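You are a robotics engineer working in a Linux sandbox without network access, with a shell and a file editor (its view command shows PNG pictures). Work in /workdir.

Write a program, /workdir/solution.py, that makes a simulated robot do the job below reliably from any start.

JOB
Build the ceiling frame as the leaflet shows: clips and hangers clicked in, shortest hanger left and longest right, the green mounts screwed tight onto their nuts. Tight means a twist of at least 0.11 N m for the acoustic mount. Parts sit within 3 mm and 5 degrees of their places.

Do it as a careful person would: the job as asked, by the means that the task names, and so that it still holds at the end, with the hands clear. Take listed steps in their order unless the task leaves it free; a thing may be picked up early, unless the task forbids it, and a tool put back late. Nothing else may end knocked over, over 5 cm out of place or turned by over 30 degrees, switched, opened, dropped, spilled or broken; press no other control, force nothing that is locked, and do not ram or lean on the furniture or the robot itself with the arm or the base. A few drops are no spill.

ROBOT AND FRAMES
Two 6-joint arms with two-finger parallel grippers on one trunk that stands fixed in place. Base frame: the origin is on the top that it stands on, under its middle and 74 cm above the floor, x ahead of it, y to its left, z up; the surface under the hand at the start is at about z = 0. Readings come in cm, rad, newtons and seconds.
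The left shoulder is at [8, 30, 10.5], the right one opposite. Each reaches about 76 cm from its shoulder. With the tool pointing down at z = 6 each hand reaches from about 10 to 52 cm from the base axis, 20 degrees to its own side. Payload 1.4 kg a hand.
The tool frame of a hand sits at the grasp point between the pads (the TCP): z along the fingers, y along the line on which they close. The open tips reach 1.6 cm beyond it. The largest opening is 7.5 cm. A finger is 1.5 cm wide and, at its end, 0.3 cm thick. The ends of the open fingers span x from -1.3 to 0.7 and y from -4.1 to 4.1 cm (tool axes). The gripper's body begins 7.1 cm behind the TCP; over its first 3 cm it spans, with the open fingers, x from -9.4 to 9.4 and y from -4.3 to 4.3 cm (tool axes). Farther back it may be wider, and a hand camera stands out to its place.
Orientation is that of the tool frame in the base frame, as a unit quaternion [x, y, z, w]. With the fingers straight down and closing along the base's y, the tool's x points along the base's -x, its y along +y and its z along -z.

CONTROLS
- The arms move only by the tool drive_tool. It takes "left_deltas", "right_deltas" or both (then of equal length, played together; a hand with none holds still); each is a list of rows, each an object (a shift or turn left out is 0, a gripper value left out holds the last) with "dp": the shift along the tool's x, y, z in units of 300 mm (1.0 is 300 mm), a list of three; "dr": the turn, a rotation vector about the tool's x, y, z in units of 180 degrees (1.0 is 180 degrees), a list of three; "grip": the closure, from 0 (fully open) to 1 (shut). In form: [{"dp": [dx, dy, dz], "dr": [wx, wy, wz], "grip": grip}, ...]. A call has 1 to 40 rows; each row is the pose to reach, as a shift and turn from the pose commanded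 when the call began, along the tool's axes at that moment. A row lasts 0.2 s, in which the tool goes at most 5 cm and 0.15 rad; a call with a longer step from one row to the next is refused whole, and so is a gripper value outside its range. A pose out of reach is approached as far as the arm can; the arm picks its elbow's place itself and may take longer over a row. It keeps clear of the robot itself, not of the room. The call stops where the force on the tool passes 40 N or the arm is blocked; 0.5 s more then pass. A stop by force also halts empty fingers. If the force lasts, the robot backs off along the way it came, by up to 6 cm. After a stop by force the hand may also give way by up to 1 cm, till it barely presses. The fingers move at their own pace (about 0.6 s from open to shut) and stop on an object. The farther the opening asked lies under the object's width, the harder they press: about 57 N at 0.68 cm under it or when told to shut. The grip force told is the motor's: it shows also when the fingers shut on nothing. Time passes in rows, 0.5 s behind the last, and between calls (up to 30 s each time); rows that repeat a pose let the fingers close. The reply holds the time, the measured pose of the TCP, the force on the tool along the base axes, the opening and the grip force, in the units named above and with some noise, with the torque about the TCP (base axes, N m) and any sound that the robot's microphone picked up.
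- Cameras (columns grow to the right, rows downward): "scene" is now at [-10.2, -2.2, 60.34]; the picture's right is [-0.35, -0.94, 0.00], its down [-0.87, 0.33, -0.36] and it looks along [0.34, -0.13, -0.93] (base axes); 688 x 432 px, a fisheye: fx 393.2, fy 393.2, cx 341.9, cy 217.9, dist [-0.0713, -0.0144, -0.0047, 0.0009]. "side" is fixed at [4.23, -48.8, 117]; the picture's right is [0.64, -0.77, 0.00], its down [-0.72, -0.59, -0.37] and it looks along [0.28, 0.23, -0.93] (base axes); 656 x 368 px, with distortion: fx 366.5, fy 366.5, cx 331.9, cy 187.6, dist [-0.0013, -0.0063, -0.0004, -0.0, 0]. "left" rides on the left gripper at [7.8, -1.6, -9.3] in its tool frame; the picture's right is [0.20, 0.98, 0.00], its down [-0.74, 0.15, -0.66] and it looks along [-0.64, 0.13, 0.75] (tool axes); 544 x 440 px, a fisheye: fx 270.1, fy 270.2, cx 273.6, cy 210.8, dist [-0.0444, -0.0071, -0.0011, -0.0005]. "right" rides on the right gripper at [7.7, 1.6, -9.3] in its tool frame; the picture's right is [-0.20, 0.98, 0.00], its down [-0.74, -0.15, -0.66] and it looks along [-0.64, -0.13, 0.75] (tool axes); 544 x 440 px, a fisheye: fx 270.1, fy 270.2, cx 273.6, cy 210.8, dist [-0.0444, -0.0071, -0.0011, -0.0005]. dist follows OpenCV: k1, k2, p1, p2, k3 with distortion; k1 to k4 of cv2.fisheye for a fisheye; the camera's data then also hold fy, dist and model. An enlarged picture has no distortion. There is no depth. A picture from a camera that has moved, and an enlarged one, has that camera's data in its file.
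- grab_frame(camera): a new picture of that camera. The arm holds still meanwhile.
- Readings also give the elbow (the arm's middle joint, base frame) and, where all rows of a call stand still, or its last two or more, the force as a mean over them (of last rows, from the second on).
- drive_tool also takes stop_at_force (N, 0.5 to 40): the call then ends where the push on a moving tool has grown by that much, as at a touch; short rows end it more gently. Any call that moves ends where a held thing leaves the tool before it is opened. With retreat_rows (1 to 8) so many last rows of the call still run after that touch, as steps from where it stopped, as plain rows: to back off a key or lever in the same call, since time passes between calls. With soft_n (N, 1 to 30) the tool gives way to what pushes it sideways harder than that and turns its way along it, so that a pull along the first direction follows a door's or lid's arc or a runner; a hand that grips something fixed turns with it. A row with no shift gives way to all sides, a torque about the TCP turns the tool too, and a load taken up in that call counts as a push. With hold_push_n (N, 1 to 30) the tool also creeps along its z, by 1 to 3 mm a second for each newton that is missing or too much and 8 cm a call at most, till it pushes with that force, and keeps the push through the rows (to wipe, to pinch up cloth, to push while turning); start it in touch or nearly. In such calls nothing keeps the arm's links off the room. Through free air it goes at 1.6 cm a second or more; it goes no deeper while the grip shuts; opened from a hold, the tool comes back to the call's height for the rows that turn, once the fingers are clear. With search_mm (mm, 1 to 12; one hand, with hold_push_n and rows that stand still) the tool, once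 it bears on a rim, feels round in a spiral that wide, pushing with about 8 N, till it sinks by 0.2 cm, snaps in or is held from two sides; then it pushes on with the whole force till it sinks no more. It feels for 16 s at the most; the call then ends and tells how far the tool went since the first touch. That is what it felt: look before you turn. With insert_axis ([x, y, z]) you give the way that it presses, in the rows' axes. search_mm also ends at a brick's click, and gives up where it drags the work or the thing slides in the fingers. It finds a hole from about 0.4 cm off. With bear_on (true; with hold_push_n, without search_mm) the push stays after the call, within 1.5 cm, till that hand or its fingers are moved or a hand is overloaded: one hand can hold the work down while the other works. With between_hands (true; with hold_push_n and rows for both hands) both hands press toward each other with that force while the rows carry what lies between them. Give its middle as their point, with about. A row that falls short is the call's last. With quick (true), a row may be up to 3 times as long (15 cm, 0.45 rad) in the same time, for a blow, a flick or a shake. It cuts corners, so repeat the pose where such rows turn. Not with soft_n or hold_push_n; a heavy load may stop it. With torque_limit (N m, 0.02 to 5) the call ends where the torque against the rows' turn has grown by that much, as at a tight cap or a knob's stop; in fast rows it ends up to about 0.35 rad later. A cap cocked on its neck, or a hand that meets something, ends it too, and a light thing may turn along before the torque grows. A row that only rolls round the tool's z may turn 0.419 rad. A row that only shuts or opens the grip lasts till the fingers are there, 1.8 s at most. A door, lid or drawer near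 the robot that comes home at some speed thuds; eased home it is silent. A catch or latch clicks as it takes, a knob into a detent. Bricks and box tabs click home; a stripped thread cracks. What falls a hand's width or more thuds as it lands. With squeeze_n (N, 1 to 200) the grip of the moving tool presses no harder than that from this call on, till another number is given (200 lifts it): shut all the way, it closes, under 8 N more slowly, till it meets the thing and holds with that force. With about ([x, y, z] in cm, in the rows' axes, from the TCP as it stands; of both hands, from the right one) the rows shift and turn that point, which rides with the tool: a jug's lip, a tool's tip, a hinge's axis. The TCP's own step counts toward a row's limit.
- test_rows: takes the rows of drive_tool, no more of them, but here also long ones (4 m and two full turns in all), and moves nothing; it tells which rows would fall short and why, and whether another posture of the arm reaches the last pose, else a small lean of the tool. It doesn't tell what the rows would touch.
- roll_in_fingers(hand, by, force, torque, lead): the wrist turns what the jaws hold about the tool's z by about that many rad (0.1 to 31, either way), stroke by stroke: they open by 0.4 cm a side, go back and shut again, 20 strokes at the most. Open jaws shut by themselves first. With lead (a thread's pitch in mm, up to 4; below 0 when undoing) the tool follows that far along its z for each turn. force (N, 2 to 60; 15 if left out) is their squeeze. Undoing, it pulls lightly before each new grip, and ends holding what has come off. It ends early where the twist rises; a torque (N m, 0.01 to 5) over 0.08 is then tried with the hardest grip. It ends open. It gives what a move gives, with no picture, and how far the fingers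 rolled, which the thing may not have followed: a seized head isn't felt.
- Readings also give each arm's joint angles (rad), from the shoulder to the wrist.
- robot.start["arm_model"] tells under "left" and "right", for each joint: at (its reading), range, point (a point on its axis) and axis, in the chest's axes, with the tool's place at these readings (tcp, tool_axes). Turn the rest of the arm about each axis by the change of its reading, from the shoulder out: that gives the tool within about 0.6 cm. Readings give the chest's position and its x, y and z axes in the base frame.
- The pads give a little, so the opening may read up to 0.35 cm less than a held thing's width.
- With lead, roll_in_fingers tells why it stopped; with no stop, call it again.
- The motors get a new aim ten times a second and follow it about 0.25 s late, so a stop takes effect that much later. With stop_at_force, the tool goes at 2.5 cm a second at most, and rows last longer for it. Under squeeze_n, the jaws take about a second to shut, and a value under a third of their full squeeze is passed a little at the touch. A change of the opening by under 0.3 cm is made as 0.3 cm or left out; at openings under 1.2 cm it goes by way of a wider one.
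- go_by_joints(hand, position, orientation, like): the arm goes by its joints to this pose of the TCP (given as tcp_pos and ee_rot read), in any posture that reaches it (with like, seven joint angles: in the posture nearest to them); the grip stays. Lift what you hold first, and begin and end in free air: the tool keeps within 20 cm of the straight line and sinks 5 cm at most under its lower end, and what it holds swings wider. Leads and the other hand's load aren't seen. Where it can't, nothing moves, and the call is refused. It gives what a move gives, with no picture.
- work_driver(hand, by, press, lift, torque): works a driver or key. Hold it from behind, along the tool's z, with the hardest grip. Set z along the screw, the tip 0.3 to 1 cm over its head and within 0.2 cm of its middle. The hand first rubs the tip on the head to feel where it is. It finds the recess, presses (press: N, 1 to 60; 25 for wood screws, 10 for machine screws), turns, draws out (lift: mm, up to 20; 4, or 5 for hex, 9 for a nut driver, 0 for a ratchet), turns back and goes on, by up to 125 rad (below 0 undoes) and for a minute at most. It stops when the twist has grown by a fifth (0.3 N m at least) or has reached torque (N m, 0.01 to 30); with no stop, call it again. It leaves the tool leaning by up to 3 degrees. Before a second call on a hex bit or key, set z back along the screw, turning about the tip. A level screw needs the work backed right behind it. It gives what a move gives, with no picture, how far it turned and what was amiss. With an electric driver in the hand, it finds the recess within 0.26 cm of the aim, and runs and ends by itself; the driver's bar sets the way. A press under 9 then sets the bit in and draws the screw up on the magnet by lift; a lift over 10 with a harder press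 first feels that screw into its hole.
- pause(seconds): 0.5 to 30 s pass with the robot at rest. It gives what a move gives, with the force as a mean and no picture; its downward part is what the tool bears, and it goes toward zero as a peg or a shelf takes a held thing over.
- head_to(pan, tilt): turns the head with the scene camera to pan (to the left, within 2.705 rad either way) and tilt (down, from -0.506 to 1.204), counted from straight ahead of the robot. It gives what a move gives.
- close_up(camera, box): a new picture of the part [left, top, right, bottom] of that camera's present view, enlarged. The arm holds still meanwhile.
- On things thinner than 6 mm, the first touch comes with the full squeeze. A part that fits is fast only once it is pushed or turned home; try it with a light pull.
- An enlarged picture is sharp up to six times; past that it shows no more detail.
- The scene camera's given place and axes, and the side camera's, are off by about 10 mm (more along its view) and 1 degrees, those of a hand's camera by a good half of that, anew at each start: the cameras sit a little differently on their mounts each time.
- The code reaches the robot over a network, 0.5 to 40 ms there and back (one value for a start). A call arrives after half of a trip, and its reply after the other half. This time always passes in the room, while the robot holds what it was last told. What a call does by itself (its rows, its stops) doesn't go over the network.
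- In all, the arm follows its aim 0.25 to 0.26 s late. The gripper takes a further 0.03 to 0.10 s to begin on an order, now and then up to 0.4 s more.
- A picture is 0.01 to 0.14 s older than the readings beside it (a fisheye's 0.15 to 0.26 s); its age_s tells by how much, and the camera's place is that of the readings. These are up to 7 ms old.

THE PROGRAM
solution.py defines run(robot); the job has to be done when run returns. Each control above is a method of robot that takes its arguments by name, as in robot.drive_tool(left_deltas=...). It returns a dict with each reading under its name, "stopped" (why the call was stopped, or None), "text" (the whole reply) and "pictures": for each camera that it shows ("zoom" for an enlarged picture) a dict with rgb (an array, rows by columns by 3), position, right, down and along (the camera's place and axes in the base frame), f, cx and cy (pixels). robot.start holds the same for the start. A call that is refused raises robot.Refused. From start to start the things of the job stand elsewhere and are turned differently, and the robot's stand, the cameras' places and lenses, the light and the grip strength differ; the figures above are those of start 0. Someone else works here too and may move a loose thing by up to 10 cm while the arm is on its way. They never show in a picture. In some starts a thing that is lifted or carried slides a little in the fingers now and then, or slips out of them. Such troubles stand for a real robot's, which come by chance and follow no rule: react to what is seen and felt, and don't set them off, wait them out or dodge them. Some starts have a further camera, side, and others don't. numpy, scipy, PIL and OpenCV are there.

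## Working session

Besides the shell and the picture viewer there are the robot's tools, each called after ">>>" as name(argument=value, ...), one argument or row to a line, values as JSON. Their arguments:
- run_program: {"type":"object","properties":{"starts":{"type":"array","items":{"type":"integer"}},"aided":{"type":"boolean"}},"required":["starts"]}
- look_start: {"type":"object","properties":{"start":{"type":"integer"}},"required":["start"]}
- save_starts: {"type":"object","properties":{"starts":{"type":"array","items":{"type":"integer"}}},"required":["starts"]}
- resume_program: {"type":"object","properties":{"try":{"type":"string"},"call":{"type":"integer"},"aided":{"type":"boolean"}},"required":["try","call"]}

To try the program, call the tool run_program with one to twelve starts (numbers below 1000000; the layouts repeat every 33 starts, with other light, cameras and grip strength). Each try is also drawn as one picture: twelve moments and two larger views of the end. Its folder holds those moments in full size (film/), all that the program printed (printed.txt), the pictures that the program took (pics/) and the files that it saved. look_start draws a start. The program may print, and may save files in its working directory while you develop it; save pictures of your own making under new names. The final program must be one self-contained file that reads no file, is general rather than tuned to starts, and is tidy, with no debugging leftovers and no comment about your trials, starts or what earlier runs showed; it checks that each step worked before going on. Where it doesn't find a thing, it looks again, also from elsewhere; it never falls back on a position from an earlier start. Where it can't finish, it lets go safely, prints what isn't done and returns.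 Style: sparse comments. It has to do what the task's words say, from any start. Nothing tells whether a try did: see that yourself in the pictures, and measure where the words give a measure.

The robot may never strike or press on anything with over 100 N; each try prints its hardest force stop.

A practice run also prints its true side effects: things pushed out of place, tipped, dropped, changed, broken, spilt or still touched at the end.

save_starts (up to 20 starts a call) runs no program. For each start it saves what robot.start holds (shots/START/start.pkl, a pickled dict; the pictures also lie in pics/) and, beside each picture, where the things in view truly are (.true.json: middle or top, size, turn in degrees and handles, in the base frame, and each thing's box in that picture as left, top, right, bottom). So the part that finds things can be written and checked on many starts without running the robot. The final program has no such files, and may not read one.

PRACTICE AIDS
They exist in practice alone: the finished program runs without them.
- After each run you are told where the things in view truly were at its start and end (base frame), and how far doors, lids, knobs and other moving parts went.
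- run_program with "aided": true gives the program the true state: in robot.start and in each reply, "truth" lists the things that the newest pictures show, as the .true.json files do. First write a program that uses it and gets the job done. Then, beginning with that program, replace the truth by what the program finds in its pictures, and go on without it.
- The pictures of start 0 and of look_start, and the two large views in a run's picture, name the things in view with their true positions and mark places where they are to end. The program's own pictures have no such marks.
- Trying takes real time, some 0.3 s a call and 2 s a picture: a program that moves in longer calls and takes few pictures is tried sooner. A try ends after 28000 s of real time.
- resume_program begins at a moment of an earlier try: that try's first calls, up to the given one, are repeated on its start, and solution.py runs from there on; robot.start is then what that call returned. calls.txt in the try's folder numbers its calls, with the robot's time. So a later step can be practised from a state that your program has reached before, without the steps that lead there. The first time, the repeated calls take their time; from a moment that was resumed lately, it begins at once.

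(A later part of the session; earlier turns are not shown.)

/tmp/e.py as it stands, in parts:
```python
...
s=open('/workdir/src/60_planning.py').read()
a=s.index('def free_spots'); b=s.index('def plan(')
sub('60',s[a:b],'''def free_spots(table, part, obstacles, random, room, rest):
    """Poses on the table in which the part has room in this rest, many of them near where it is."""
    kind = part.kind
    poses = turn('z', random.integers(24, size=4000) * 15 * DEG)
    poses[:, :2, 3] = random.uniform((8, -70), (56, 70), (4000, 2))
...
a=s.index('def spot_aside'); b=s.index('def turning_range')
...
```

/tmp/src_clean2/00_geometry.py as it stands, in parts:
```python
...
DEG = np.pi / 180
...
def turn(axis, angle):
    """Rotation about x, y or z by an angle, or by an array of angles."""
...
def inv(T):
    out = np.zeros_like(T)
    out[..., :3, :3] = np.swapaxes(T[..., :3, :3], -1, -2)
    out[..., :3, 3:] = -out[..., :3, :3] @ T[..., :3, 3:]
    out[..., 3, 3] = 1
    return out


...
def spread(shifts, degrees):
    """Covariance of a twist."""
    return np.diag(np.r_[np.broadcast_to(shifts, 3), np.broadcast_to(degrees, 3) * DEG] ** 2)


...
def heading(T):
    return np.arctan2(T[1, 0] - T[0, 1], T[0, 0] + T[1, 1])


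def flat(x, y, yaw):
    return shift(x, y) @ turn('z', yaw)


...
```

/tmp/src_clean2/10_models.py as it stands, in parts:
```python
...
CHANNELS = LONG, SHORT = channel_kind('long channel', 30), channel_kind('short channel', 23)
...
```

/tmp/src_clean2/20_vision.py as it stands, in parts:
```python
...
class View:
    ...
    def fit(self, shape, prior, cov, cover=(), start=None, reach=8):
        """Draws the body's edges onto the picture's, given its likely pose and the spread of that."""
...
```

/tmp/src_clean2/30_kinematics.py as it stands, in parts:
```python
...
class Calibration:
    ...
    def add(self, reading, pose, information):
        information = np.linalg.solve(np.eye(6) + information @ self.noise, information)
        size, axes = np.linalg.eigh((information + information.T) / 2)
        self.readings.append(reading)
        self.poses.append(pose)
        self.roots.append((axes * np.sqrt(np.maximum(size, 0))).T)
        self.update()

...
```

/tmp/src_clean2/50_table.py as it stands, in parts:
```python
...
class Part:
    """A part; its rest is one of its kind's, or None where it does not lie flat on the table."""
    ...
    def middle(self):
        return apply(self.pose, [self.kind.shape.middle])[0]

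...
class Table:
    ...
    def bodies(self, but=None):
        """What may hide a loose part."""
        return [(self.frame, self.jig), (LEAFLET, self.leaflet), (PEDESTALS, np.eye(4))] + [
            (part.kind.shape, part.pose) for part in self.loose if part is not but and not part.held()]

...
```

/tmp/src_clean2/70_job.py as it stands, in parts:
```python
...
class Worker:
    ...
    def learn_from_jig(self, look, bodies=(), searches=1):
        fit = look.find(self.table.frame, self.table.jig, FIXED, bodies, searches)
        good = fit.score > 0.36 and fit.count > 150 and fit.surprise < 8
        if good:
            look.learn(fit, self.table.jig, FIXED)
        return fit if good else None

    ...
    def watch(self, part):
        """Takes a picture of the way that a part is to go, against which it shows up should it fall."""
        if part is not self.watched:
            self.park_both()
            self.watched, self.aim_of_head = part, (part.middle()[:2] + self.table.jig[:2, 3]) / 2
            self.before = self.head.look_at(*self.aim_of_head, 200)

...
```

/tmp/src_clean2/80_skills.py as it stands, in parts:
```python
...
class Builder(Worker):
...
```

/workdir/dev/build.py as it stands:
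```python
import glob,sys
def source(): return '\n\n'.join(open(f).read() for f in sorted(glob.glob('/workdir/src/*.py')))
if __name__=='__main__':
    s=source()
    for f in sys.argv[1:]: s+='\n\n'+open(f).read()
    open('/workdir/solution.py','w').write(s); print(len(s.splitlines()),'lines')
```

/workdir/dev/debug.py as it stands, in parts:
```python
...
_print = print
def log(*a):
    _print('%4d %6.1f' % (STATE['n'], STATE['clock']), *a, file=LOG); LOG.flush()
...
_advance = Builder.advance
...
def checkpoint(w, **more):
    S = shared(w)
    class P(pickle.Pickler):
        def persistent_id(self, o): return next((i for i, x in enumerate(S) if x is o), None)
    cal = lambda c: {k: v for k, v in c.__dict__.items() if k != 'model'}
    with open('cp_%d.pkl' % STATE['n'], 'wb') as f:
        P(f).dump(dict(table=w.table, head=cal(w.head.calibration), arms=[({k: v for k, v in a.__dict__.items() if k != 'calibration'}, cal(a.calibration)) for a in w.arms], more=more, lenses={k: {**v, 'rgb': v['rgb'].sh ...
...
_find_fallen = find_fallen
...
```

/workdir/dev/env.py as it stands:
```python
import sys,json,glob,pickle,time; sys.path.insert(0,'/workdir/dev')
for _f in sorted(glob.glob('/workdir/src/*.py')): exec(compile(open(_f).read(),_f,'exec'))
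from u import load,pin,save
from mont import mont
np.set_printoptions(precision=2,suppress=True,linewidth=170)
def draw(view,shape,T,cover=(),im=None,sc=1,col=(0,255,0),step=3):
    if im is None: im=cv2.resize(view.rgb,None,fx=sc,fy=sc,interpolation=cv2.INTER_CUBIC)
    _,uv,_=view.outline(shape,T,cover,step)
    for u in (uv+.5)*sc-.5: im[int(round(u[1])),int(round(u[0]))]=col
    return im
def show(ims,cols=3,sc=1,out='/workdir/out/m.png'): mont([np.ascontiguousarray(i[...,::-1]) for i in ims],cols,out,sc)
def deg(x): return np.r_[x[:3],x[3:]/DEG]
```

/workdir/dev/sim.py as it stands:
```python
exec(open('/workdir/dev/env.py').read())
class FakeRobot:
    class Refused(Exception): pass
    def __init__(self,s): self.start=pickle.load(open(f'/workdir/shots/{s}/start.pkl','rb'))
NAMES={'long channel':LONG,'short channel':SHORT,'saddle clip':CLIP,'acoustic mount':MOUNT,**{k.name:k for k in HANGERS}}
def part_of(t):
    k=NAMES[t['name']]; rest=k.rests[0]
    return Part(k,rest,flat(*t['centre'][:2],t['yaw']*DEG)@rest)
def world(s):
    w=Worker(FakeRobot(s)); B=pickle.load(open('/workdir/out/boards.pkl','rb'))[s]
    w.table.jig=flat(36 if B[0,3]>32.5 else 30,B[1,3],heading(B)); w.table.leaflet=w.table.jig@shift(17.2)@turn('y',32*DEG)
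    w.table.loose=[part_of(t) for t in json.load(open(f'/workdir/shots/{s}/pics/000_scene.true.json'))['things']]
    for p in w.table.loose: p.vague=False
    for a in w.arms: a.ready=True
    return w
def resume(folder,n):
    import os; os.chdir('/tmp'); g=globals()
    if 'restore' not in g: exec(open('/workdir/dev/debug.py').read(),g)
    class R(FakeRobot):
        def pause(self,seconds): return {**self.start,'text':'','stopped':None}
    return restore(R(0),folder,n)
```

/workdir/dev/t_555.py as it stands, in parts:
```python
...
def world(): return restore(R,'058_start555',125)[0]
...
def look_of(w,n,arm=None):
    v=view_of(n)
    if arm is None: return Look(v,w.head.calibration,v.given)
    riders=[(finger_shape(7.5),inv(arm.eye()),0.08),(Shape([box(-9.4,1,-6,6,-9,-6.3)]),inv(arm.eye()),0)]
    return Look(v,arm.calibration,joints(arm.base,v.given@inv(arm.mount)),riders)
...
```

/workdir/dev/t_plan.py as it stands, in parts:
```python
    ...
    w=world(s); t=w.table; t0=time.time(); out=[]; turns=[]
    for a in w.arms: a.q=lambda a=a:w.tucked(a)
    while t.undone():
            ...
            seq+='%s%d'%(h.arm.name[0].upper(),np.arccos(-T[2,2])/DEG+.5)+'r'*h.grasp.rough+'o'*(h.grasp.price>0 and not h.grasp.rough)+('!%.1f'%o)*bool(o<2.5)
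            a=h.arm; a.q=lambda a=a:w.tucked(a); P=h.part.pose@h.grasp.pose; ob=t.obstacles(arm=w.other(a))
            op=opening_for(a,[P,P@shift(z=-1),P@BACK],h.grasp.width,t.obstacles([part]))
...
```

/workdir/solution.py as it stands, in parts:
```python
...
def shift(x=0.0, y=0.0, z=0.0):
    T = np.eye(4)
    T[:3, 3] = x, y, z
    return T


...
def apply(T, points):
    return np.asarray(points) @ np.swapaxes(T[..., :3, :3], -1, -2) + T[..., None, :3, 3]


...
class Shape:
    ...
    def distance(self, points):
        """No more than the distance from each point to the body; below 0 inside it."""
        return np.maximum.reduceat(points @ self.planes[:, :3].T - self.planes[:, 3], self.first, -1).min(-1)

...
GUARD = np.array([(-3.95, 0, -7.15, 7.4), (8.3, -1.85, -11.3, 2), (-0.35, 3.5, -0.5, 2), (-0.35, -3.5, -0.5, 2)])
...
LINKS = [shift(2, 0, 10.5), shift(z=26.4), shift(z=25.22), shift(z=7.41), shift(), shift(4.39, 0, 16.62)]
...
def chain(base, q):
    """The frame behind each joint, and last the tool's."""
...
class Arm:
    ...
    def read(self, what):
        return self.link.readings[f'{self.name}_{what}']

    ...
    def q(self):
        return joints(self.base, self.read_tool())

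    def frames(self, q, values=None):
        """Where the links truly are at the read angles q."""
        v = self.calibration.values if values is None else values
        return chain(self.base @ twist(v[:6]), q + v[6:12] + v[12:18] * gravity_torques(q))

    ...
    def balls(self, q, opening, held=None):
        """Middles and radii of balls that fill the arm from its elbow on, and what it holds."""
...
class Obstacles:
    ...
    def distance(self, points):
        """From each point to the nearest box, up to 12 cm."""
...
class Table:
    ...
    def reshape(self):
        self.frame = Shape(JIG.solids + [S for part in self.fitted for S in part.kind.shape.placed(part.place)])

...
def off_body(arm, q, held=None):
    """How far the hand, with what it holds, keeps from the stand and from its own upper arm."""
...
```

```bash
cd /workdir; grep -n "class Slider" -A42 solution.py; grep -n "def blank" -B1 -A36 solution.py; cat > /tmp/g.py <<'E'
__name__='x'
exec(open('/workdir/dev/t_555.py').read())
w=world(); L,Rr=w.arms
for lp,lq,rp,rq in (([23.16,-38.2,13.05],[-0.154,0.802,-0.558,0.145],[18.6,-49.79,13.75],[0.471,0.865,-0.083,0.153]),([17.94,-39.29,23.93],[-0.209,0.793,-0.558,0.124],[18.57,-49.74,13.73],[0.471,0.864,-0.084,0.153])):
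    w.link.readings=dict(w.link.readings,left_tcp_pos=lp,left_ee_rot=lq,right_tcp_pos=rp,right_ee_rot=rq)
    boxes=[(shift(*p),(0,0,0),(0,0,0),r) for p,r in zip(*Rr.balls(Rr.q(),7.5)) if r>1]+[(Rr.frames(Rr.q())[1],(0,0,0),LINKS[1][:3,3],4.5)]
    m,r=L.balls(L.q(),6.9); _print((Obstacles(boxes).distance(m)-r).min(), off_body(L,L.q()))
    def guard(a): return apply(chain(a.base,a.q())[-1],(GUARD*(1,a.side,1,1))[:,:3])
    _print('guard balls',(np.linalg.norm(guard(L)[:,None]-guard(Rr),axis=2)-GUARD[:,3]-GUARD[:,3:]).min())
    fr=chain(Rr.base,Rr.q()); links=np.vstack([np.linspace(fr[i][:3,3],fr[i+1][:3,3],20) for i in (1,2,3,5)])
    d=np.linalg.norm(guard(L)[:,None]-links,axis=2)-GUARD[:,3:]; _print('guard to link axes',d.reshape(4,4,20).min((0,2)))
E
python3 /tmp/g.py; grep -l "meet the other arm" runs/*/log.txt | wc -l; grep -h "meet the other arm" runs/*/log.txt | cut -c1-230 | head; grep -c "does not get through" runs/05[2-7]*/printed.txt | grep -v ":0"
```

```text
663:class Slider:
664-    """Slides a shape, turned any way, through the space round a point, over the edges of several pictures."""
665-    CELL, RIM = 0.2, 50
666-
667-    def __init__(self, looks, shape, around):
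668-        self.shape, self.layers = shape, []
669-        for look in looks:
670-            back = inv(look.camera)
671-            scale = look.view.f / apply(back, [around])[0, 2] * self.CELL
672-            uv, angle = look.view.edge_pixels()
673-            far = edge_distances(np.round(uv[:, ::-1] / scale).astype(int) + self.RIM, angle,
674-                                 (np.array(look.view.rgb.shape[:2]) / scale).astype(int) + 2 * self.RIM + 2)
675-            near = [np.exp(-0.5 * (far * self.CELL / width) ** 2) for width in (0.35, 0.2)]
676-            near = [layer - cv2.GaussianBlur(layer.mean(0), (0, 0), 3) - 0.15 for layer in near]
677-            self.layers.append((look.view, back, scale, near))
678-
679-    def best(self, pose, shifts, fine):
680-        """The best score among shifts of a pose, and the pose shifted so."""
681-        total, middle = np.zeros(len(shifts)), apply(pose, [self.shape.middle])
682-        for view, back, scale, near in self.layers:
683-            _, uv, across = view.outline(self.shape, back @ pose, step=2.5 * scale)
684-            moves = (view.pixels(apply(back, middle + shifts)) - view.pixels(apply(back, middle))) / scale
685-            moves = np.round(moves).astype(int).clip(1 - self.RIM, self.RIM - 1)
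686-            reach = np.abs(moves).max() + 1
687-            windows = np.lib.stride_tricks.sliding_window_view(near[fine], (2 * reach + 1,) * 2, (1, 2))
688-            u, v = np.round(uv / scale).astype(int).T + self.RIM - reach
689-            scores = cv2.dilate(windows[sector_of(np.arctan2(across[:, 1], across[:, 0])), v, u].sum(0), None)
690-            total += scores[moves[:, 1] + reach, moves[:, 0] + reach]
691-        return total.max(), shift(*shifts[total.argmax()]) @ pose
692-
693-
694-# ---------------------------------------------------------------- kinematics
695-
696-JOINT_AXES = 'zyyyxz'
697-LINKS = [shift(2, 0, 10.5), shift(z=26.4), shift(z=25.22), shift(z=7.41), shift(), shift(4.39, 0, 16.62)]
698-LOW = np.array([-2.5, -1.53, 0.1, -1.29, -1.53, -2.055])
699-HIGH = np.array([2.5, 2.05, 2.8, 1.776, 1.53, 2.055])
700-STIFFNESS = np.array([80, 80, 80, 10, 10, 10.0])  # N m / rad
701-
702-
703-def chain(base, q):
704-    """The frame behind each joint, and last the tool's."""
705-    frames, T = [], base
469-
470:    def blank(self, cover):
471-        uv, angle = self.edge_pixels()
472-        keep = self.beside(cover)[uv[:, 1], uv[:, 0]]
473-        self.edges, self.field = (uv[keep], angle[keep]), None
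474-
475-    def drop_grain(self):
476-        """Forgets the edge pixels that do not stand out from their surroundings."""
477-        steep = np.clip(500 * self.steepness(), 0, 255).astype('u1')
478-        uv, angle = self.edge_pixels()
479-        keep = (steep > 2.5 * np.minimum(cv2.medianBlur(steep, 31), 50))[uv[:, 1], uv[:, 0]]
480-        self.edges, self.field = (uv[keep], angle[keep]), None
481-
482-    def steepness(self):
483-        return np.linalg.norm(np.dstack(slopes(self.log)), axis=2)
484-
485-    def novelty(self, earlier):
486-        """How much of an edge each pixel is on that an earlier picture from the same place does not have."""
487-        u, v = np.meshgrid(*map(np.arange, self.rgb.shape[1::-1]))
488-        rays = np.dstack([u - self.centre[0], v - self.centre[1], np.full(u.shape, self.f)])
489-        at = earlier.pixels(rays @ self.given[:3, :3].T @ earlier.given[:3, :3]).astype('f4')
490-        old = cv2.remap(earlier.steepness(), at[..., 0], at[..., 1], cv2.INTER_LINEAR, borderMode=cv2.BORDER_REPLICATE)
491-        return np.clip(self.steepness() - 1.5 * cv2.dilate(old, None) - 0.04, 0, 0.3)
492-
493-    def outline(self, shape, T, cover=(), step=6):
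494-        """The body's visible edge points, their pixels and the picture's direction across them."""
495-        edge, fraction = shape.edge_points(inv(T)[:3, 3], step / self.f)
496-        Q = apply(T, shape.at(edge, fraction))
497-        keep = (Q[:, 2] > 1) & self.inside(self.pixels(Q))
498-        for other, place, slack in list(cover) + [(shape, T, 0)]:
499-            back = inv(place)
500-            keep[keep] = ~other.hides(back[:3, 3], apply(back, Q[keep]), slack)
501-        edge, fraction = edge[keep], fraction[keep]
502-        uv = self.pixels(Q[keep])
503-        along = self.pixels(apply(T, shape.at(edge, fraction + 1e-3))) - uv
504-        along /= np.linalg.norm(along, axis=1, keepdims=True) + 1e-12
505-        return shape.at(edge, fraction), uv, along[:, ::-1] * [1, -1]
506-
-0.9554716702798549 3.0579795969777104
guard balls 3.7304585745873506
guard to link axes [ 3.91 16.73 16.26  9.93]
-0.1940715273053848 4.6
guard balls -0.1842179033782343
guard to link axes [5.72 4.97 7.39 6.96]
0
runs/057_start555/printed.txt:25
```

```bash
cd /workdir; sed -i 's/w\.tucked(a)/w.table.tucked(a)/g; s/w\.other(a)/a.other/g' dev/*.py; cat dev/t_plan.py; cat > /tmp/t3.py <<'E'
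__name__='x'
exec(open('/workdir/dev/t_555.py').read())
def fresh():
    w=world()
    for p in w.table.loose: p.misses=0
    return w
for seed in range(4):
    w=fresh(); t=w.table; a,b=sorted([p for p in t.loose if p.kind is LONG],key=lambda p:-p.middle()[1]); t.loose.remove(a); b.pose=flat(18.4,-40.3,-75*DEG)@b.rest
    looks=[look_of(w,204)]+[look_of(w,n,w.arms[1]) for n in (206,209)]
    for l in looks:
        if fit:=w.learn_from_jig(l): l.camera,l.cov=t.jig@inv(fit.pose),spread(.06,.1)
    rnd=np.random.default_rng(seed); spot=np.array([42.4+2*seed,-47.7,1.5]); t0=time.process_time()
    for k in range(2):
        sc,pose=_find_fallen(looks[::-1],LONG,spot,t.bodies(),rnd); m=Part(LONG,None,pose).middle()
        _print(seed,k,'score %.2f'%sc,m,'tilt %.0f'%(np.arccos(pose[2,2])/DEG),'cpu %.0f'%(time.process_time()-t0)); spot=np.r_[m[:2],1.5]
E
python3 /tmp/t3.py; nproc
```

```text
exec(open('/workdir/dev/sim.py').read())
def own(arm,T): return off_body(arm,arm.solve(T))
for s in map(int,sys.argv[1:]):
    w=world(s); t=w.table; t0=time.time(); out=[]; turns=[]
    for a in w.arms: a.q=lambda a=a:w.table.tucked(a)
    while t.undone():
        kind,place=t.undone()[0]
        cands=[p for p in t.loose if p.kind is kind]
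        if not cands: break
        h=next_hop(t,w.arms,cands,w.random)
        if not h:
            p=cands[0]; out.append('FAIL(%s %s)'%(kind.name,p.middle()[:2].round())); t.fit_in(p,place); p.fast=True; continue
        seq=''; part=h.part
        for _ in range(6):
            T=h.pose@h.grasp.pose; o=own(h.arm,h.part.pose@h.grasp.pose)
            seq+='%s%d'%(h.arm.name[0].upper(),np.arccos(-T[2,2])/DEG+.5)+'r'*h.grasp.rough+'o'*(h.grasp.price>0 and not h.grasp.rough)+('!%.1f'%o)*bool(o<2.5)
            a=h.arm; a.q=lambda a=a:w.table.tucked(a); P=h.part.pose@h.grasp.pose; ob=t.obstacles(arm=a.other)
            op=opening_for(a,[P,P@shift(z=-1),P@BACK],h.grasp.width,t.obstacles([part]))
            if not route(a,a.solve(P@BACK),ob,op,w.random): seq+='[noway]'
            e=min(a.solve(P)[2],a.solve(T)[2]); seq+=('(e%.2f)'%e)*bool(e<.6)
            a.q=lambda a=a,P=P:a.solve(shift(z=4)@P); a.held=part; part.in_hand=inv(h.grasp.pose); ob=t.obstacles(arm=a.other)
            if not route(a,a.solve(shift(z=2)@T@shift(z=-1) if h.place is None else shift(z=kind.entry+1.5)@T),ob,h.grasp.width,w.random): seq+='[nocarry]'
            a.held=part.in_hand=None; a.q=lambda a=a:w.table.tucked(a)
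            if h.place is not None: break
            h.part.rest,h.part.pose=h.rest,h.pose; h=next_hop(t,w.arms,[h.part],w.random)
            if h is None: break
        if h is None or h.place is None: out.append('LOST '+kind.name+seq); t.fit_in(part,place); part.fast=True; continue
        if len(seq)>3: out.append(kind.name[0]+kind.name.split()[-1][0]+':'+seq)
        t.fit_in(h.part,h.place); part.fast=True
    for k,place in STEPS[-1]:
        for p in [p for p in t.fitted if p.kind is MOUNT]: t.fitted.remove(p)
        for _,o in STEPS[-1]:
            if o is not place: p=Part(MOUNT,None,t.jig@o); t.fitted.append(p)
        turns.append(max(6*len(turning_range(a,t.jig@place,t.obstacles())) for a in w.arms))
    print(s,int(t.jig[1,3]),' '.join(out),turns,'%.0fs'%(time.time()-t0),flush=True)
0 0 score 0.28 [ 37.16 -39.01   2.3 ] tilt 28 cpu 20
0 1 score 0.57 [ 37.63 -39.23   0.96] tilt 1 cpu 40
1 0 score 0.17 [ 37.75 -43.5    1.87] tilt 25 cpu 19
1 1 score 0.57 [ 37.63 -39.23   0.97] tilt 1 cpu 40
2 0 score 0.20 [ 38.01 -41.63   5.09] tilt 91 cpu 20
2 1 score 0.57 [ 37.62 -39.22   0.97] tilt 0 cpu 41
3 0 score 0.16 [ 37.8  -43.5    1.84] tilt 23 cpu 20
3 1 score 0.57 [ 37.62 -39.23   0.96] tilt 1 cpu 43
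2
```

```bash
cd /workdir; export OMP_NUM_THREADS=1 OPENBLAS_NUM_THREADS=1; (timeout 560 python3 dev/t_plan.py $(seq 0 16) > /tmp/pa.txt 2>&1 &) ; timeout 560 python3 dev/t_plan.py $(seq 17 32) > /tmp/pb.txt 2>&1; sleep 15; cat /tmp/pa.txt /tmp/pb.txt | cut -c1-200
```

```text
0 -16 sc:L0R0 cc:R42(e0.44) sh:L52R12 mh:L18R52R12 lh:L0rL60R12 mm:L16R16 mm:L32R16 [168, 150, 150] 14s
1 12 cc:R0L6 cc:R24L6 cc:R24L6 sh:L52L6 mh:L24rL52L12 lh:L4L60L24 [246, 150, 138] 12s
2 0 cc:R24L12 sh:L2L52L12 mh:L0rL52R18 lh:L60R18 mm:L0R16 [216, 132, 132] 12s
3 -11 cc:R24R24 sh:L2L52R18 mh:L18L52R12 lh:L68R12 mm:L0R16 mm:L16R16 [150, 150, 150] 11s
4 -16 sc:L0R8 cc:R36R12 sh:L16rL52R12 mh:L24rL52R12 lh:L8rL60R12 mm:L32R16 mm:L32R16 [168, 156, 150] 14s
5 24 cc:R0L0 cc:R0L6 cc:R12L6 cc:R12L6 sh:L42R52L6 mh:L40rR52L12 lh:L20R60L12 mm:L49rL16 [246, 180, 150] 22s
6 -17 sc:L0R0 sc:L8R8 sh:L68R12 mh:L52R12 lh:L0rL60R12 mm:L32R16 mm:L32R16 [168, 162, 150] 15s
7 4 cc:R0L6 cc:R24L18 sh:L8rL52L6 mh:L52L18 lh:L0rL60R18 mm:L0R16 [240, 150, 132] 14s
8 23 cc:R0L6 cc:R0L6 cc:R6L6 cc:R12L6 cc:L24!0.8 sh:L40rR52L6 mh:L48rR52L12 lh:L60L12 mm:L40L16 [246, 180, 138] 19s
9 -16 sc:L0R8 sh:L2L52R12 mh:L18R52R12 lh:L68R12 mm:R24(e0.45) mm:L24R16 [168, 150, 150] 13s
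10 -15 sc:L8oR8 cc:R30R12 sh:L68R12 mh:L2R52R12 lh:L60!2.1R12 mm:R24(e0.41) mm:L24R16 [168, 150, 150] 12s
11 -1 cc:R18!2.1 cc:R12R30 sh:L52L6 mh:L8rL52R12 lh:L68R12 mm:L48R8 [246, 150, 150] 12s
12 23 lc:R16L0 cc:R6L6 cc:R6L6 cc:R12L6 sh:L26R52L6 mh:L32rR52L12 lh:L60L12 mm:L40L16 [246, 186, 138] 17s
13 -27 sc:R8!2.3 cc:R36(e0.56) sh:L52R6 mh:L52R12 lh:L60R12 mm:R32R16 mm:L48(e0.48)R16 [246, 186, 150] 10s
14 -8 sc:L16!1.9 sh:L68L12 mh:L52R12 lh:L0rL60R12 mm:L16R16 mm:L24R16 [162, 138, 144] 14s
15 -16 lc:R40R0 sc:L0R0 sh:L52R12 mh:L16rL52R12 lh:L0rL60R12 mm:L8R16 mm:L40R16 [156, 162, 150] 15s
17 12 lc:R0L0 cc:R0L6 cc:R6L6 cc:R0L6 sh:L18R52L6 mh:L32rR52L12 lh:L68L24 mm:L40L16 [246, 150, 138] 15s
18 -16 sc:L0R8 cc:R48R12 sh:L2L52R12 mh:L16rL52R12 lh:L60R12 mm:R24(e0.58) mm:L32R16 [168, 150, 150] 11s
19 -26 cc:R54R6 sh:L68R6 mh:L24rL52R12 lh:L60R12 mm:L32R16 [246, 186, 150] 11s
20 -28 lc:R0rR0 cc:R36(e0.56) cc:R52r(e0.41)R6 sh:L60R6 mh:L52R12 lh:L68!1.5R12 mm:L16R16 [246, 186, 144] 11s
21 -25 sc:R8!1.0 cc:R42R6 cc:R54(e0.43)R6 sh:L52R6 mh:L18R52R12 lh:L24r!2.3L60R12 mm:R24(e0.45) mm:L24R16 [246, 180, 144] 12s
22 -6 sc:R0o!0.8 cc:R24L18 sh:L2L52L12 mh:L6L52R12 lh:L0rL60R12 mm:L0R16 [150, 144, 138] 12s
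23 -16 sc:L0R8 cc:R30R12 sh:L2L52R12 mh:L52R12 lh:L8rL60R12 mm:L32R16 [168, 156, 150] 12s
24 25 cc:L18!1.8 cc:R0L0 cc:R30L6 sh:L16rL52L6 mh:L34R52L12 lh:L4R60L12 mm:L55r(e0.29)L16 [246, 180, 132] 16s
25 -6 sc:R8!2.5 sh:L2L52L12 mh:L8rL52R12 lh:L0rL60R12 mm:L0R16 [150, 144, 138] 14s
26 -8 sc:L16R8 cc:R12L18 sh:L52L12 mh:L16rL52R12 lh:L8rL60R12 mm:L0R16 mm:L32R16 [150, 138, 144] 15s
27 -17 sc:L0R8 sh:L2L52R12 mh:L10R52R12 lh:L68R12 mm:R24(e0.60) mm:L32R16 [174, 162, 150] 12s
28 12 lc:R0L0 cc:R0L6 cc:R0L6 cc:R18L6 sh:L16rL52L6 mh:L32rR52L12 lh:L4L60L24 mm:L48L16 [246, 150, 138] 19s
29 9 cc:R0L0 cc:R12L12 sh:L10L52L6 mh:L52L12 lh:L0rL60R18 mm:L24(e0.48) [246, 174, 144] 14s
30 23 cc:R0L6 cc:R6L6 cc:R6L6 sh:L2R52L6 mh:L42R52L12 lh:L36R60L12 [246, 180, 138] 14s
31 23 cc:R0L0 cc:R6L6 cc:R18L6 cc:R30L6 sh:L34R52L6 mh:L68L12 lh:L16rL60L12 [246, 180, 138] 15s
32 -6 cc:R48L18 sh:L0rL52L12 mh:L10L52R12 lh:L68R12 mm:L24R16 mm:L32R16 [150, 144, 138] 15s
```

```bash
cd /workdir; cat > /tmp/inject.py <<'E'
DONE = set()
_changed = changed_spots
def changed_spots(*a):
    spots = _changed(*a)
    return [STATE.pop('lure'), *spots] if 'lure' in STATE else spots
def advance(self):
    t = self.table; checkpoint(self)
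    log('KNOWN', ' '.join('%s(%.1f,%.1f,%.0f)%s m%d' % (p.kind.name[0] + p.kind.name.split()[-1][:2], *p.middle()[:2], heading(p.pose) / DEG, '?' * p.lost + 'T' * (p.rest is None), p.misses) for p in t.loose if p.kind in CHANNELS))
    longs = sorted([p for p in t.loose if p.kind is LONG], key=lambda p: -p.middle()[1]); held = any(a.held for a in self.arms)
    if 'twin' not in DONE:
        DONE.add('twin'); a, b = longs; self.watch(a); STATE['lure'] = b.middle() + (0, 0, 0.6)
        b.pose = shift(-6, 0.9) @ b.pose; a.lost = True; log('INJECT twin')
    elif 'tilt' not in DONE and len(longs) == 1 and len(t.fitted) == 1 and not held:
        DONE.add('tilt'); a = longs[0]; a.rest, a.pose = None, shift(0, -1, 1.6) @ a.pose @ turn('x', 60 * DEG * np.sign(a.pose[0, 0])); log('INJECT tilt')
    elif 'misses' not in DONE and len(t.fitted) == 2 and not held:
        DONE.add('misses'); next(p for p in t.loose if p.kind is SHORT).misses = 5; log('INJECT misses')
    if len(t.fitted) >= 3 or STATE['n'] > 480: self.patience = -9; raise KeyboardInterrupt
    _advance(self)
Builder.advance = advance
_run2 = run
def run(robot):
    try: _run2(robot)
    except KeyboardInterrupt: _print('cut short')
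E
python3 dev/build.py dev/debug.py /tmp/inject.py; OMP_NUM_THREADS=1 python3 dev/t_plan.py 16
```

```text
2398 lines
16 23 cc:R0L6 cc:R6L6 cc:R6L6 cc:L12L6 cc:R42L6 sh:L32rL52L6 mh:L26R52L12 lh:L60L12 mm:L32L16 [246, 186, 138] 17s
```

>>> run_program(
  starts=[555,551],
  aided=true,
)

```text
start 555: the program ran to its end; ended at 422 s after 237 calls; force stops 0; side effects: none; picture: runs/062_start555/film.png
truly, at the start (base frame, cm): long channel middle [35.7, -39.8, 0.9], turned 2.0 degrees; long channel middle [41.7, -48.1, 0.9], turned 0.0 degrees; short channel middle [26.6, 6.5, 0.9], turned 4.0 degrees; short channel middle [32.9, 15.6, 0.9], turned 0.0 degrees; short channel middle [33.0, 22.5, 0.9], turned -1.0 degrees; saddle clip middle [10.0, -47.4, 1.6], turned -13.0 degrees; saddle clip middle [15.4, -61.8, 1.6], turned -172.0 degrees; saddle clip middle [31.9, -56.7, 1.6], turned -90.0 degrees; saddle clip middle [26.9, -64.9, 1.6], turned 152.0 degrees; saddle clip middle [47.2, -58.9, 1.6], turned -125.0 degrees; saddle clip middle [37.5, -69.0, 1.6], turned -120.0 degrees; short hanger middle [37.7, 34.0, 1.3], turned 42.0 degrees; medium hanger middle [51.3, 31.5, 1.3], turned -81.0 degrees; long hanger middle [25.7, 31.4, 1.0], turned -19.0 degrees; acoustic mount middle [48.0, 4.6, 1.5], turned -168.0 degrees; acoustic mount middle [58.7, 11.5, 1.5], turned 119.0 degrees
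truly, at the end (base frame, cm): long channel middle [28.8, -17.0, 2.1], turned 90.0 degrees; long channel middle [43.2, -17.1, 2.1], turned 90.0 degrees; short channel middle [36.0, -27.5, 3.9], turned 0.0 degrees; short channel middle [32.9, 15.6, 0.9], turned 0.0 degrees; short channel middle [33.0, 22.5, 0.9], turned -1.0 degrees; saddle clip middle [10.0, -47.4, 1.6], turned -13.0 degrees; saddle clip middle [15.4, -61.8, 1.6], turned -172.0 degrees; saddle clip middle [31.9, -56.7, 1.6], turned -90.0 degrees; saddle clip middle [26.9, -64.9, 1.6], turned 152.0 degrees; saddle clip middle [47.2, -58.9, 1.6], turned -125.0 degrees; saddle clip middle [37.5, -69.0, 1.6], turned -120.0 degrees; short hanger middle [37.7, 34.0, 1.3], turned 42.0 degrees; medium hanger middle [51.3, 31.5, 1.3], turned -81.0 degrees; long hanger middle [25.7, 31.4, 1.0], turned -19.0 degrees; acoustic mount middle [48.0, 4.6, 1.5], turned -168.0 degrees; acoustic mount middle [58.7, 11.5, 1.5], turned 119.0 degrees
160: Setback: the long channel is gone
real 568 s, cpu 190 s
cut short

start 551: the program ran to its end; ended at 421 s after 246 calls; force stops 0; side effects: none; picture: runs/062_start551/film.png
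truly, at the start (base frame, cm): long channel middle [31.9, -40.0, 0.9], turned 2.0 degrees; long channel middle [44.7, -49.3, 0.9], turned -175.0 degrees; short channel middle [29.8, 7.4, 0.9], turned -2.0 degrees; short channel middle [35.0, 15.2, 0.9], turned 4.0 degrees; short channel middle [33.0, 22.5, 0.9], turned -1.0 degrees; saddle clip middle [12.1, -57.5, 1.6], turned -60.0 degrees; saddle clip middle [18.2, -68.2, 1.6], turned 141.0 degrees; saddle clip middle [20.2, -53.4, 1.6], turned -97.0 degrees; saddle clip middle [44.4, -69.0, 1.6], turned -16.0 degrees; saddle clip middle [39.4, -59.7, 1.6], turned -93.0 degrees; saddle clip middle [28.4, -65.5, 1.6], turned -2.0 degrees; short hanger middle [35.1, 36.8, 1.3], turned 45.0 degrees; medium hanger middle [55.0, 24.1, 1.3], turned 102.0 degrees; long hanger middle [20.0, 31.6, 1.0], turned -162.0 degrees; acoustic mount middle [45.9, 6.5, 1.5], turned -99.0 degrees; acoustic mount middle [59.9, 13.0, 1.5], turned 87.0 degrees
truly, at the end (base frame, cm): long channel middle [28.9, -17.1, 2.1], turned 90.0 degrees; long channel middle [43.2, -17.1, 2.1], turned -90.0 degrees; short channel middle [36.1, -27.5, 3.9], turned 0.0 degrees; short channel middle [35.0, 15.2, 0.9], turned 4.0 degrees; short channel middle [33.0, 22.5, 0.9], turned -1.0 degrees; saddle clip middle [12.1, -57.5, 1.6], turned -60.0 degrees; saddle clip middle [18.2, -68.2, 1.6], turned 141.0 degrees; saddle clip middle [20.2, -53.4, 1.6], turned -97.0 degrees; saddle clip middle [44.4, -69.0, 1.6], turned -16.0 degrees; saddle clip middle [39.4, -59.7, 1.6], turned -93.0 degrees; saddle clip middle [28.4, -65.5, 1.6], turned -2.0 degrees; short hanger middle [35.1, 36.8, 1.3], turned 45.0 degrees; medium hanger middle [55.0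, 24.1, 1.3], turned 102.0 degrees; long hanger middle [20.0, 31.6, 1.0], turned -162.0 degrees; acoustic mount middle [45.9, 6.5, 1.5], turned -99.0 degrees; acoustic mount middle [59.9, 13.0, 1.5], turned 87.0 degrees
166: Setback: no way is found to take the long channel
real 555 s, cpu 171 s
cut short
```

```bash
cd /workdir; for s in 555 551; do echo == $s; grep "INJECT\|KNOWN [ls]ch(.*m[0-9]\|EXAM\|HOP\|PRINT\|BUG" runs/062_start$s/log.txt | sed 's/  */ /g' | cut -c1-190; done; python3 dev/build.py; grep -c "INJECT\|LOG\|pickle\|truth" solution.py; diff /tmp/solution_clean2.py solution.py; cp solution.py /tmp/solution_clean3.py
```

```text
== 555
 110 137.8 KNOWN sch(27.3,7.0,3) m0 lch(36.4,-39.6,2) m0 lch(42.3,-47.7,179) m0 sch(34.0,16.2,-0) m0 sch(34.0,23.0,178) m0
 113 143.3 INJECT twin
 122 156.0 EXAM long channel around [ 6. -31. 2.] score 0.18 at [ 5.3 -30.7 1.5] tilt 12 [([-1.0, -23.0, 1.0], 0), ([5.0, -32.0, 1.0], 0)]
 130 194.3 EXAM long channel around [ -0. -23. 1.] score 0.54 at [ -0.2 -22.8 0.9] tilt 0 [([-1.0, -23.0, 1.0], 0), ([5.0, -32.0, 1.0], 0)]
 130 194.3 KNOWN sch(27.3,7.0,3) m0 lch(36.3,-46.8,179) m0 sch(34.0,16.2,-0) m0 sch(34.0,23.0,178) m0 lch(36.4,-39.4,-178) m0
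 130 194.3 HOP long channel right [ 36.4 -39.4 0.9] lean 0 to [ 29.5 -17.4 3.5] lean 0 w 4.7 PLACE cost 2.7
 138 232.9 KNOWN sch(27.3,7.0,3) m0 lch(36.3,-46.8,179) m0 sch(34.0,16.2,-0) m0 sch(34.0,23.0,178) m0 lch(36.5,-39.3,-178) m0
 138 232.9 HOP long channel right [ 36.5 -39.3 0.9] lean 0 to [ 29.5 -17.4 3.5] lean 0 w 4.7 PLACE cost 2.7
 155 254.9 KNOWN sch(27.3,7.0,3) m0 lch(36.3,-46.8,179) m0 sch(34.0,16.2,-0) m0 sch(34.0,23.0,178) m0
 155 254.9 INJECT tilt
 155 254.9 HOP none
 155 254.9 HOP snatch long channel right [ 36.2 -48.6 2.1] lean 38 to [ 26.7 -49.4 3.2] lean 38 w 4.7 rough spot cost 6.3
 160 265.4 PRINT Setback: the long channel is gone
 160 265.4 KNOWN sch(27.3,7.0,3) m0 lch(36.2,-48.6,179)?T m1 sch(34.0,16.2,-0) m0 sch(34.0,23.0,178) m0
 170 280.3 EXAM long channel around [ -0. -32. 2.] score 0.51 at [ 5.7 -31. 1. ] tilt 0 [([5.0, -32.0, 1.0], 0)]
 170 280.3 EXAM long channel around [ 6. -31. 2.] score 0.51 at [ 5.7 -31.1 0.9] tilt 0 [([5.0, -32.0, 1.0], 0)]
 170 280.3 KNOWN sch(27.3,7.0,3) m0 sch(34.0,16.2,-0) m0 sch(34.0,23.0,178) m0 lch(42.3,-47.6,179) m0
 170 280.3 HOP long channel right [ 42.3 -47.6 0.9] lean 8 to [ 43.9 -17.7 3.6] lean 8 w 4.7 PLACE cost 2.9
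 179 324.5 KNOWN sch(27.3,7.0,3) m0 sch(34.0,16.2,-0) m0 sch(34.0,23.0,178) m0 lch(42.4,-47.7,179) m0
 179 324.5 HOP long channel right [ 42.4 -47.7 0.9] lean 8 to [ 43.9 -17.7 3.6] lean 8 w 4.7 PLACE cost 2.7
 199 350.2 KNOWN sch(27.3,7.0,3) m0 sch(34.0,16.2,-0) m0 sch(34.0,23.0,178) m0
 199 350.2 INJECT misses
 207 362.4 EXAM short channel around [-10. 23. 1.] score 0.66 at [-9.4 23.5 1. ] tilt 1 [([-10.0, 23.0, 1.0], 0), ([-4.0, 32.0, 1.0], 0)]
 207 362.4 KNOWN sch(34.0,16.2,-0) m0 sch(34.0,23.0,178) m0 sch(27.4,7.0,4) m0
 207 362.4 HOP short channel right [27.4 7. 0.9] lean 8 to [ 35.6 -27. 5.4] lean 8 w 4.7 PLACE cost 2.8
 220 400.6 KNOWN sch(34.0,16.2,-0) m0 sch(34.0,23.0,178) m0 sch(27.5,7.0,4) m0
 220 400.6 HOP short channel right [27.5 7. 0.9] lean 8 to [ 35.6 -27. 5.4] lean 8 w 4.7 PLACE cost 2.7
 237 421.8 KNOWN sch(34.0,16.2,-0) m0 sch(34.0,23.0,178) m0
== 551
 109 145.3 KNOWN sch(29.6,5.8,179) m0 lch(45.7,-51.1,6) m0 lch(32.7,-42.0,1) m0 sch(32.7,21.0,179) m0 sch(35.0,13.8,5) m0
 112 151.0 INJECT twin
 121 162.2 EXAM long channel around [ 9. -33. 2.] score 0.50 at [ 8.7 -32.4 1. ] tilt 1 [([8.0, -31.0, 1.0], 0)]
 129 192.9 EXAM long channel around [ -4. -23. 1.] score 0.33 at [ -4.1 -22.9 1.1] tilt 0 [([-5.0, -21.0, 1.0], 0)]
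 129 192.9 KNOWN sch(29.6,5.8,179) m0 lch(45.3,-51.0,6) m0 sch(32.7,21.0,179) m0 sch(35.0,13.8,5) m0 lch(32.4,-41.6,-178) m0
 129 192.9 HOP long channel right [ 32.4 -41.6 0.9] lean 0 to [ 29.2 -19.6 3.5] lean 0 w 4.7 PLACE cost 2.7
 137 228.8 KNOWN sch(29.6,5.8,179) m0 lch(45.3,-51.0,6) m0 sch(32.7,21.0,179) m0 sch(35.0,13.8,5) m0 lch(32.3,-41.8,-178) m0
 137 228.8 HOP long channel right [ 32.3 -41.8 0.9] lean 0 to [ 29.2 -19.6 3.5] lean 0 w 4.7 PLACE cost 2.6
 166 260.2 KNOWN sch(29.6,5.8,179) m0 lch(45.3,-51.0,6) m0 sch(32.7,21.0,179) m0 sch(35.0,13.8,5) m0
 166 260.2 INJECT tilt
 166 260.2 HOP none
 166 260.2 HOP snatch none
 166 260.2 PRINT Setback: no way is found to take the long channel
 166 260.2 KNOWN sch(29.6,5.8,179) m0 lch(45.3,-52.7,6)?T m0 sch(32.7,21.0,179) m0 sch(35.0,13.8,5) m0
 174 278.0 EXAM long channel around [ 9. -34. 2.] score 0.50 at [ 8.7 -32.4 1.1] tilt 1 [([8.0, -31.0, 1.0], 0)]
 174 278.0 KNOWN sch(29.6,5.8,179) m0 sch(32.7,21.0,179) m0 sch(35.0,13.8,5) m0 lch(45.3,-51.0,-174) m0
 174 278.0 HOP long channel right [ 45.3 -51. 0.9] lean 8 to [ 43.6 -19.7 3.6] lean 8 w 4.7 PLACE cost 2.9
 187 320.4 KNOWN sch(29.6,5.8,179) m0 sch(32.7,21.0,179) m0 sch(35.0,13.8,5) m0 lch(45.3,-50.9,-174) m0
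 187 320.4 HOP long channel right [ 45.3 -50.9 0.9] lean 8 to [ 43.6 -19.7 3.6] lean 8 w 4.7 PLACE cost 2.7
 205 343.6 KNOWN sch(29.6,5.8,179) m0 sch(32.7,21.0,179) m0 sch(35.0,13.8,5) m0
 205 343.6 INJECT misses
 213 354.8 EXAM short channel around [-7. 24. 1.] score 0.69 at [-6.2 24.4 0.8] tilt 0 [([-6.0, 26.0, 1.0], 0), ([-1.0, 34.0, 1.0], 0)]
 213 354.8 KNOWN sch(32.7,21.0,179) m0 sch(35.0,13.8,5) m0 sch(30.1,5.8,179) m0
 213 354.8 HOP short channel right [30.1 5.8 0.9] lean 8 to [ 35.4 -29.1 5.4] lean 8 w 4.7 PLACE cost 2.9
 218 385.1 KNOWN sch(32.7,21.0,179) m0 sch(35.0,13.8,5) m0 sch(24.5,6.7,179) m1
 218 385.1 HOP short channel right [24.5 6.7 0.9] lean 8 to [ 35.4 -29.1 5.4] lean 8 w 4.7 PLACE cost 2.8
 227 398.3 KNOWN sch(32.7,21.0,179) m0 sch(35.0,13.8,5) m0 sch(25.0,6.4,179) m0
 227 398.3 HOP short channel right [25. 6.4 0.9] lean 8 to [ 35.4 -29.1 5.4] lean 8 w 4.7 PLACE cost 2.7
 246 420.5 KNOWN sch(32.7,21.0,179) m0 sch(35.0,13.8,5) m0
2240 lines
0
900c900
<         self.held = None
---
>         self.held = self.other = None
1104c1104
<         self.turned = 0
---
>         self.turned = self.misses = 0
1208c1208
<     def obstacles(self, but=(), arm=None):
---
>     def obstacles(self, but=(), arm=None, q=None):
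1216,1217c1216,1218
<             boxes += [(shift(*p), (0, 0, 0), (0, 0, 0), r) for p, r in zip(*arm.balls(arm.q(), 7.5)) if r > 1]
<             boxes.append((arm.frames(arm.q())[1], (0, 0, 0), LINKS[1][:3, 3], 4.5))
---
>             q = arm.q() if q is None else q
>             boxes += [(shift(*p), (0, 0, 0), (0, 0, 0), r) for p, r in zip(*arm.balls(q, 7.5)) if r > 1]
>             boxes.append((arm.frames(q)[1], (0, 0, 0), LINKS[1][:3, 3], 4.5))
1219a1221,1229
>     def tucked(self, arm):
>         """Folded up over the table, in line with the head's sight where parts may lie beyond."""
>         outward = self.jig is not None and arm.side * self.jig[1, 3] > -12
>         return np.array([(1.0 if outward else 0.3) * arm.side, -0.3, 1.8, 1.3, 0, 0])
> 
>     def in_way_of(self, arm, part):
>         """The obstacles for an arm that handles a part while the other arm is tucked."""
>         return self.obstacles([part], arm.other, self.tucked(arm.other))
> 
1522c1532
<     checked = set()
---
>     checked, in_way = set(), [table.in_way_of(arm, part) for arm in arms]
1532c1542
<             if not opening_for(arms[a], way, grasps[g].width - 0.3 * (p >= spots), obstacles):
---
>             if not opening_for(arms[a], way, grasps[g].width - 0.3 * (p >= spots), in_way[a]):
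1569c1579
<     kind, obstacles = part.kind, table.obstacles(but=[part])
---
>     kind = part.kind
1585c1595
<             room = clearance(arm, arm.solve(way), obstacles, width + 1.1).min(0)
---
>             room = clearance(arm, arm.solve(way), table.in_way_of(arm, part), width + 1.1).min(0)
1595c1605
<     part, obstacles = arm.held, table.obstacles()
---
>     part, obstacles = arm.held, table.in_way_of(arm, arm.held)
1633c1643,1644
<         self.arms = [Arm(self.link, name) for name in ('left', 'right')]
---
>         self.arms = left, right = [Arm(self.link, name) for name in ('left', 'right')]
>         left.other, right.other = right, left
1638,1640d1648
<     def other(self, arm):
<         return self.arms[self.arms[0] is arm]
< 
1652c1660
<         obstacles = self.table.obstacles(arm=self.other(arm))
---
>         obstacles = self.table.obstacles(arm=arm.other)
1666,1670d1673
<     def tucked(self, arm):
<         """Folded up over the table, in line with the head's sight where parts may lie beyond."""
<         outward = self.table.jig is not None and arm.side * self.table.jig[1, 3] > -12
<         return np.array([(1.0 if outward else 0.3) * arm.side, -0.3, 1.8, 1.3, 0, 0])
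< 
1672,1673c1675,1677
<         if np.abs(arm.q() - self.tucked(arm)).max() > 0.1:
<             self.travel(arm, self.tucked(arm))
---
>         tucked = self.table.tucked(arm)
>         if np.abs(arm.q() - tucked).max() > 0.1:
>             self.travel(arm, tucked)
1685c1689
<             arm.follow([arm.q(), self.tucked(arm)])
---
>             arm.follow([arm.q(), table.tucked(arm)])
1718c1722
<         return q[clearance(arm, q, self.table.obstacles(arm=self.other(arm)), 7.5) > 4] if len(q) else q
---
>         return q[clearance(arm, q, self.table.obstacles(arm=arm.other), 7.5) > 4] if len(q) else q
1724c1728
<             self.park(self.other(arm))
---
>             self.park(arm.other)
1812c1816,1821
<         return find_fallen(looks[::-1], part.kind, spot, self.table.bodies(), self.random)
---
>         found = find_fallen(looks[::-1], part.kind, spot, self.table.bodies(), self.random)
>         beside = np.r_[Part(part.kind, None, found[1]).middle()[:2], spot[2]]
>         if np.abs(beside - spot).max() > 3.5:
>             again = find_fallen(looks[::-1], part.kind, beside, self.table.bodies(), self.random)
>             return max(found, again, key=score_of)
>         return found
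1820c1829,1834
<                 if score > best[0] and self.table.has_room_for(Part(part.kind, None, pose)):
---
>                 seen = Part(part.kind, None, pose)
>                 twins = [other for other in self.table.loose if other.kind is part.kind and overlap(other, seen)]
>                 if twins and score > 0.42:
>                     # What shows there is a known part that has been shifted
>                     twins[0].settle(pose)
>                 elif not twins and score > best[0] and self.table.has_room_for(seen):
1929a1944
>         part.misses += 1
1945c1960
<         part.in_hand, part.grasp, part.width, arm.held = inv(tool) @ seen, grasp, width, part
---
>         part.in_hand, part.grasp, part.width, part.misses, arm.held = inv(tool) @ seen, grasp, width, 0, part
2147c2162
<         self.park(self.other(arm))
---
>         self.park(arm.other)
2163c2178
<             if part.lost:
---
>             if part.lost or part.misses > 4:
2165c2180
<                 self.lost[part.kind] = part
---
>                 self.lost[part.kind], part.misses = part, 0
```

```bash
cd /workdir; cat dev/ends.py; python3 dev/ends.py 057
```

```text
import sys,glob,cv2,numpy as np
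ims=[]
for r in sorted(glob.glob('/workdir/runs/%s_*'%sys.argv[1])):
    im=cv2.imread(sorted(glob.glob(r+'/film/*.png'))[-1]); h,w=im.shape[:2]
    im=(255*(im/255)**.75).astype('u1'); im=cv2.resize(im,(460,290),interpolation=cv2.INTER_AREA)
    cv2.putText(im,r.split('start')[-1],(5,20),0,.7,(0,255,255),2); ims.append(im)
while len(ims)%3: ims.append(ims[0]*0)
cv2.imwrite('/workdir/out/m.png',np.vstack([np.hstack(ims[i:i+3]) for i in range(0,len(ims),3)]))
```

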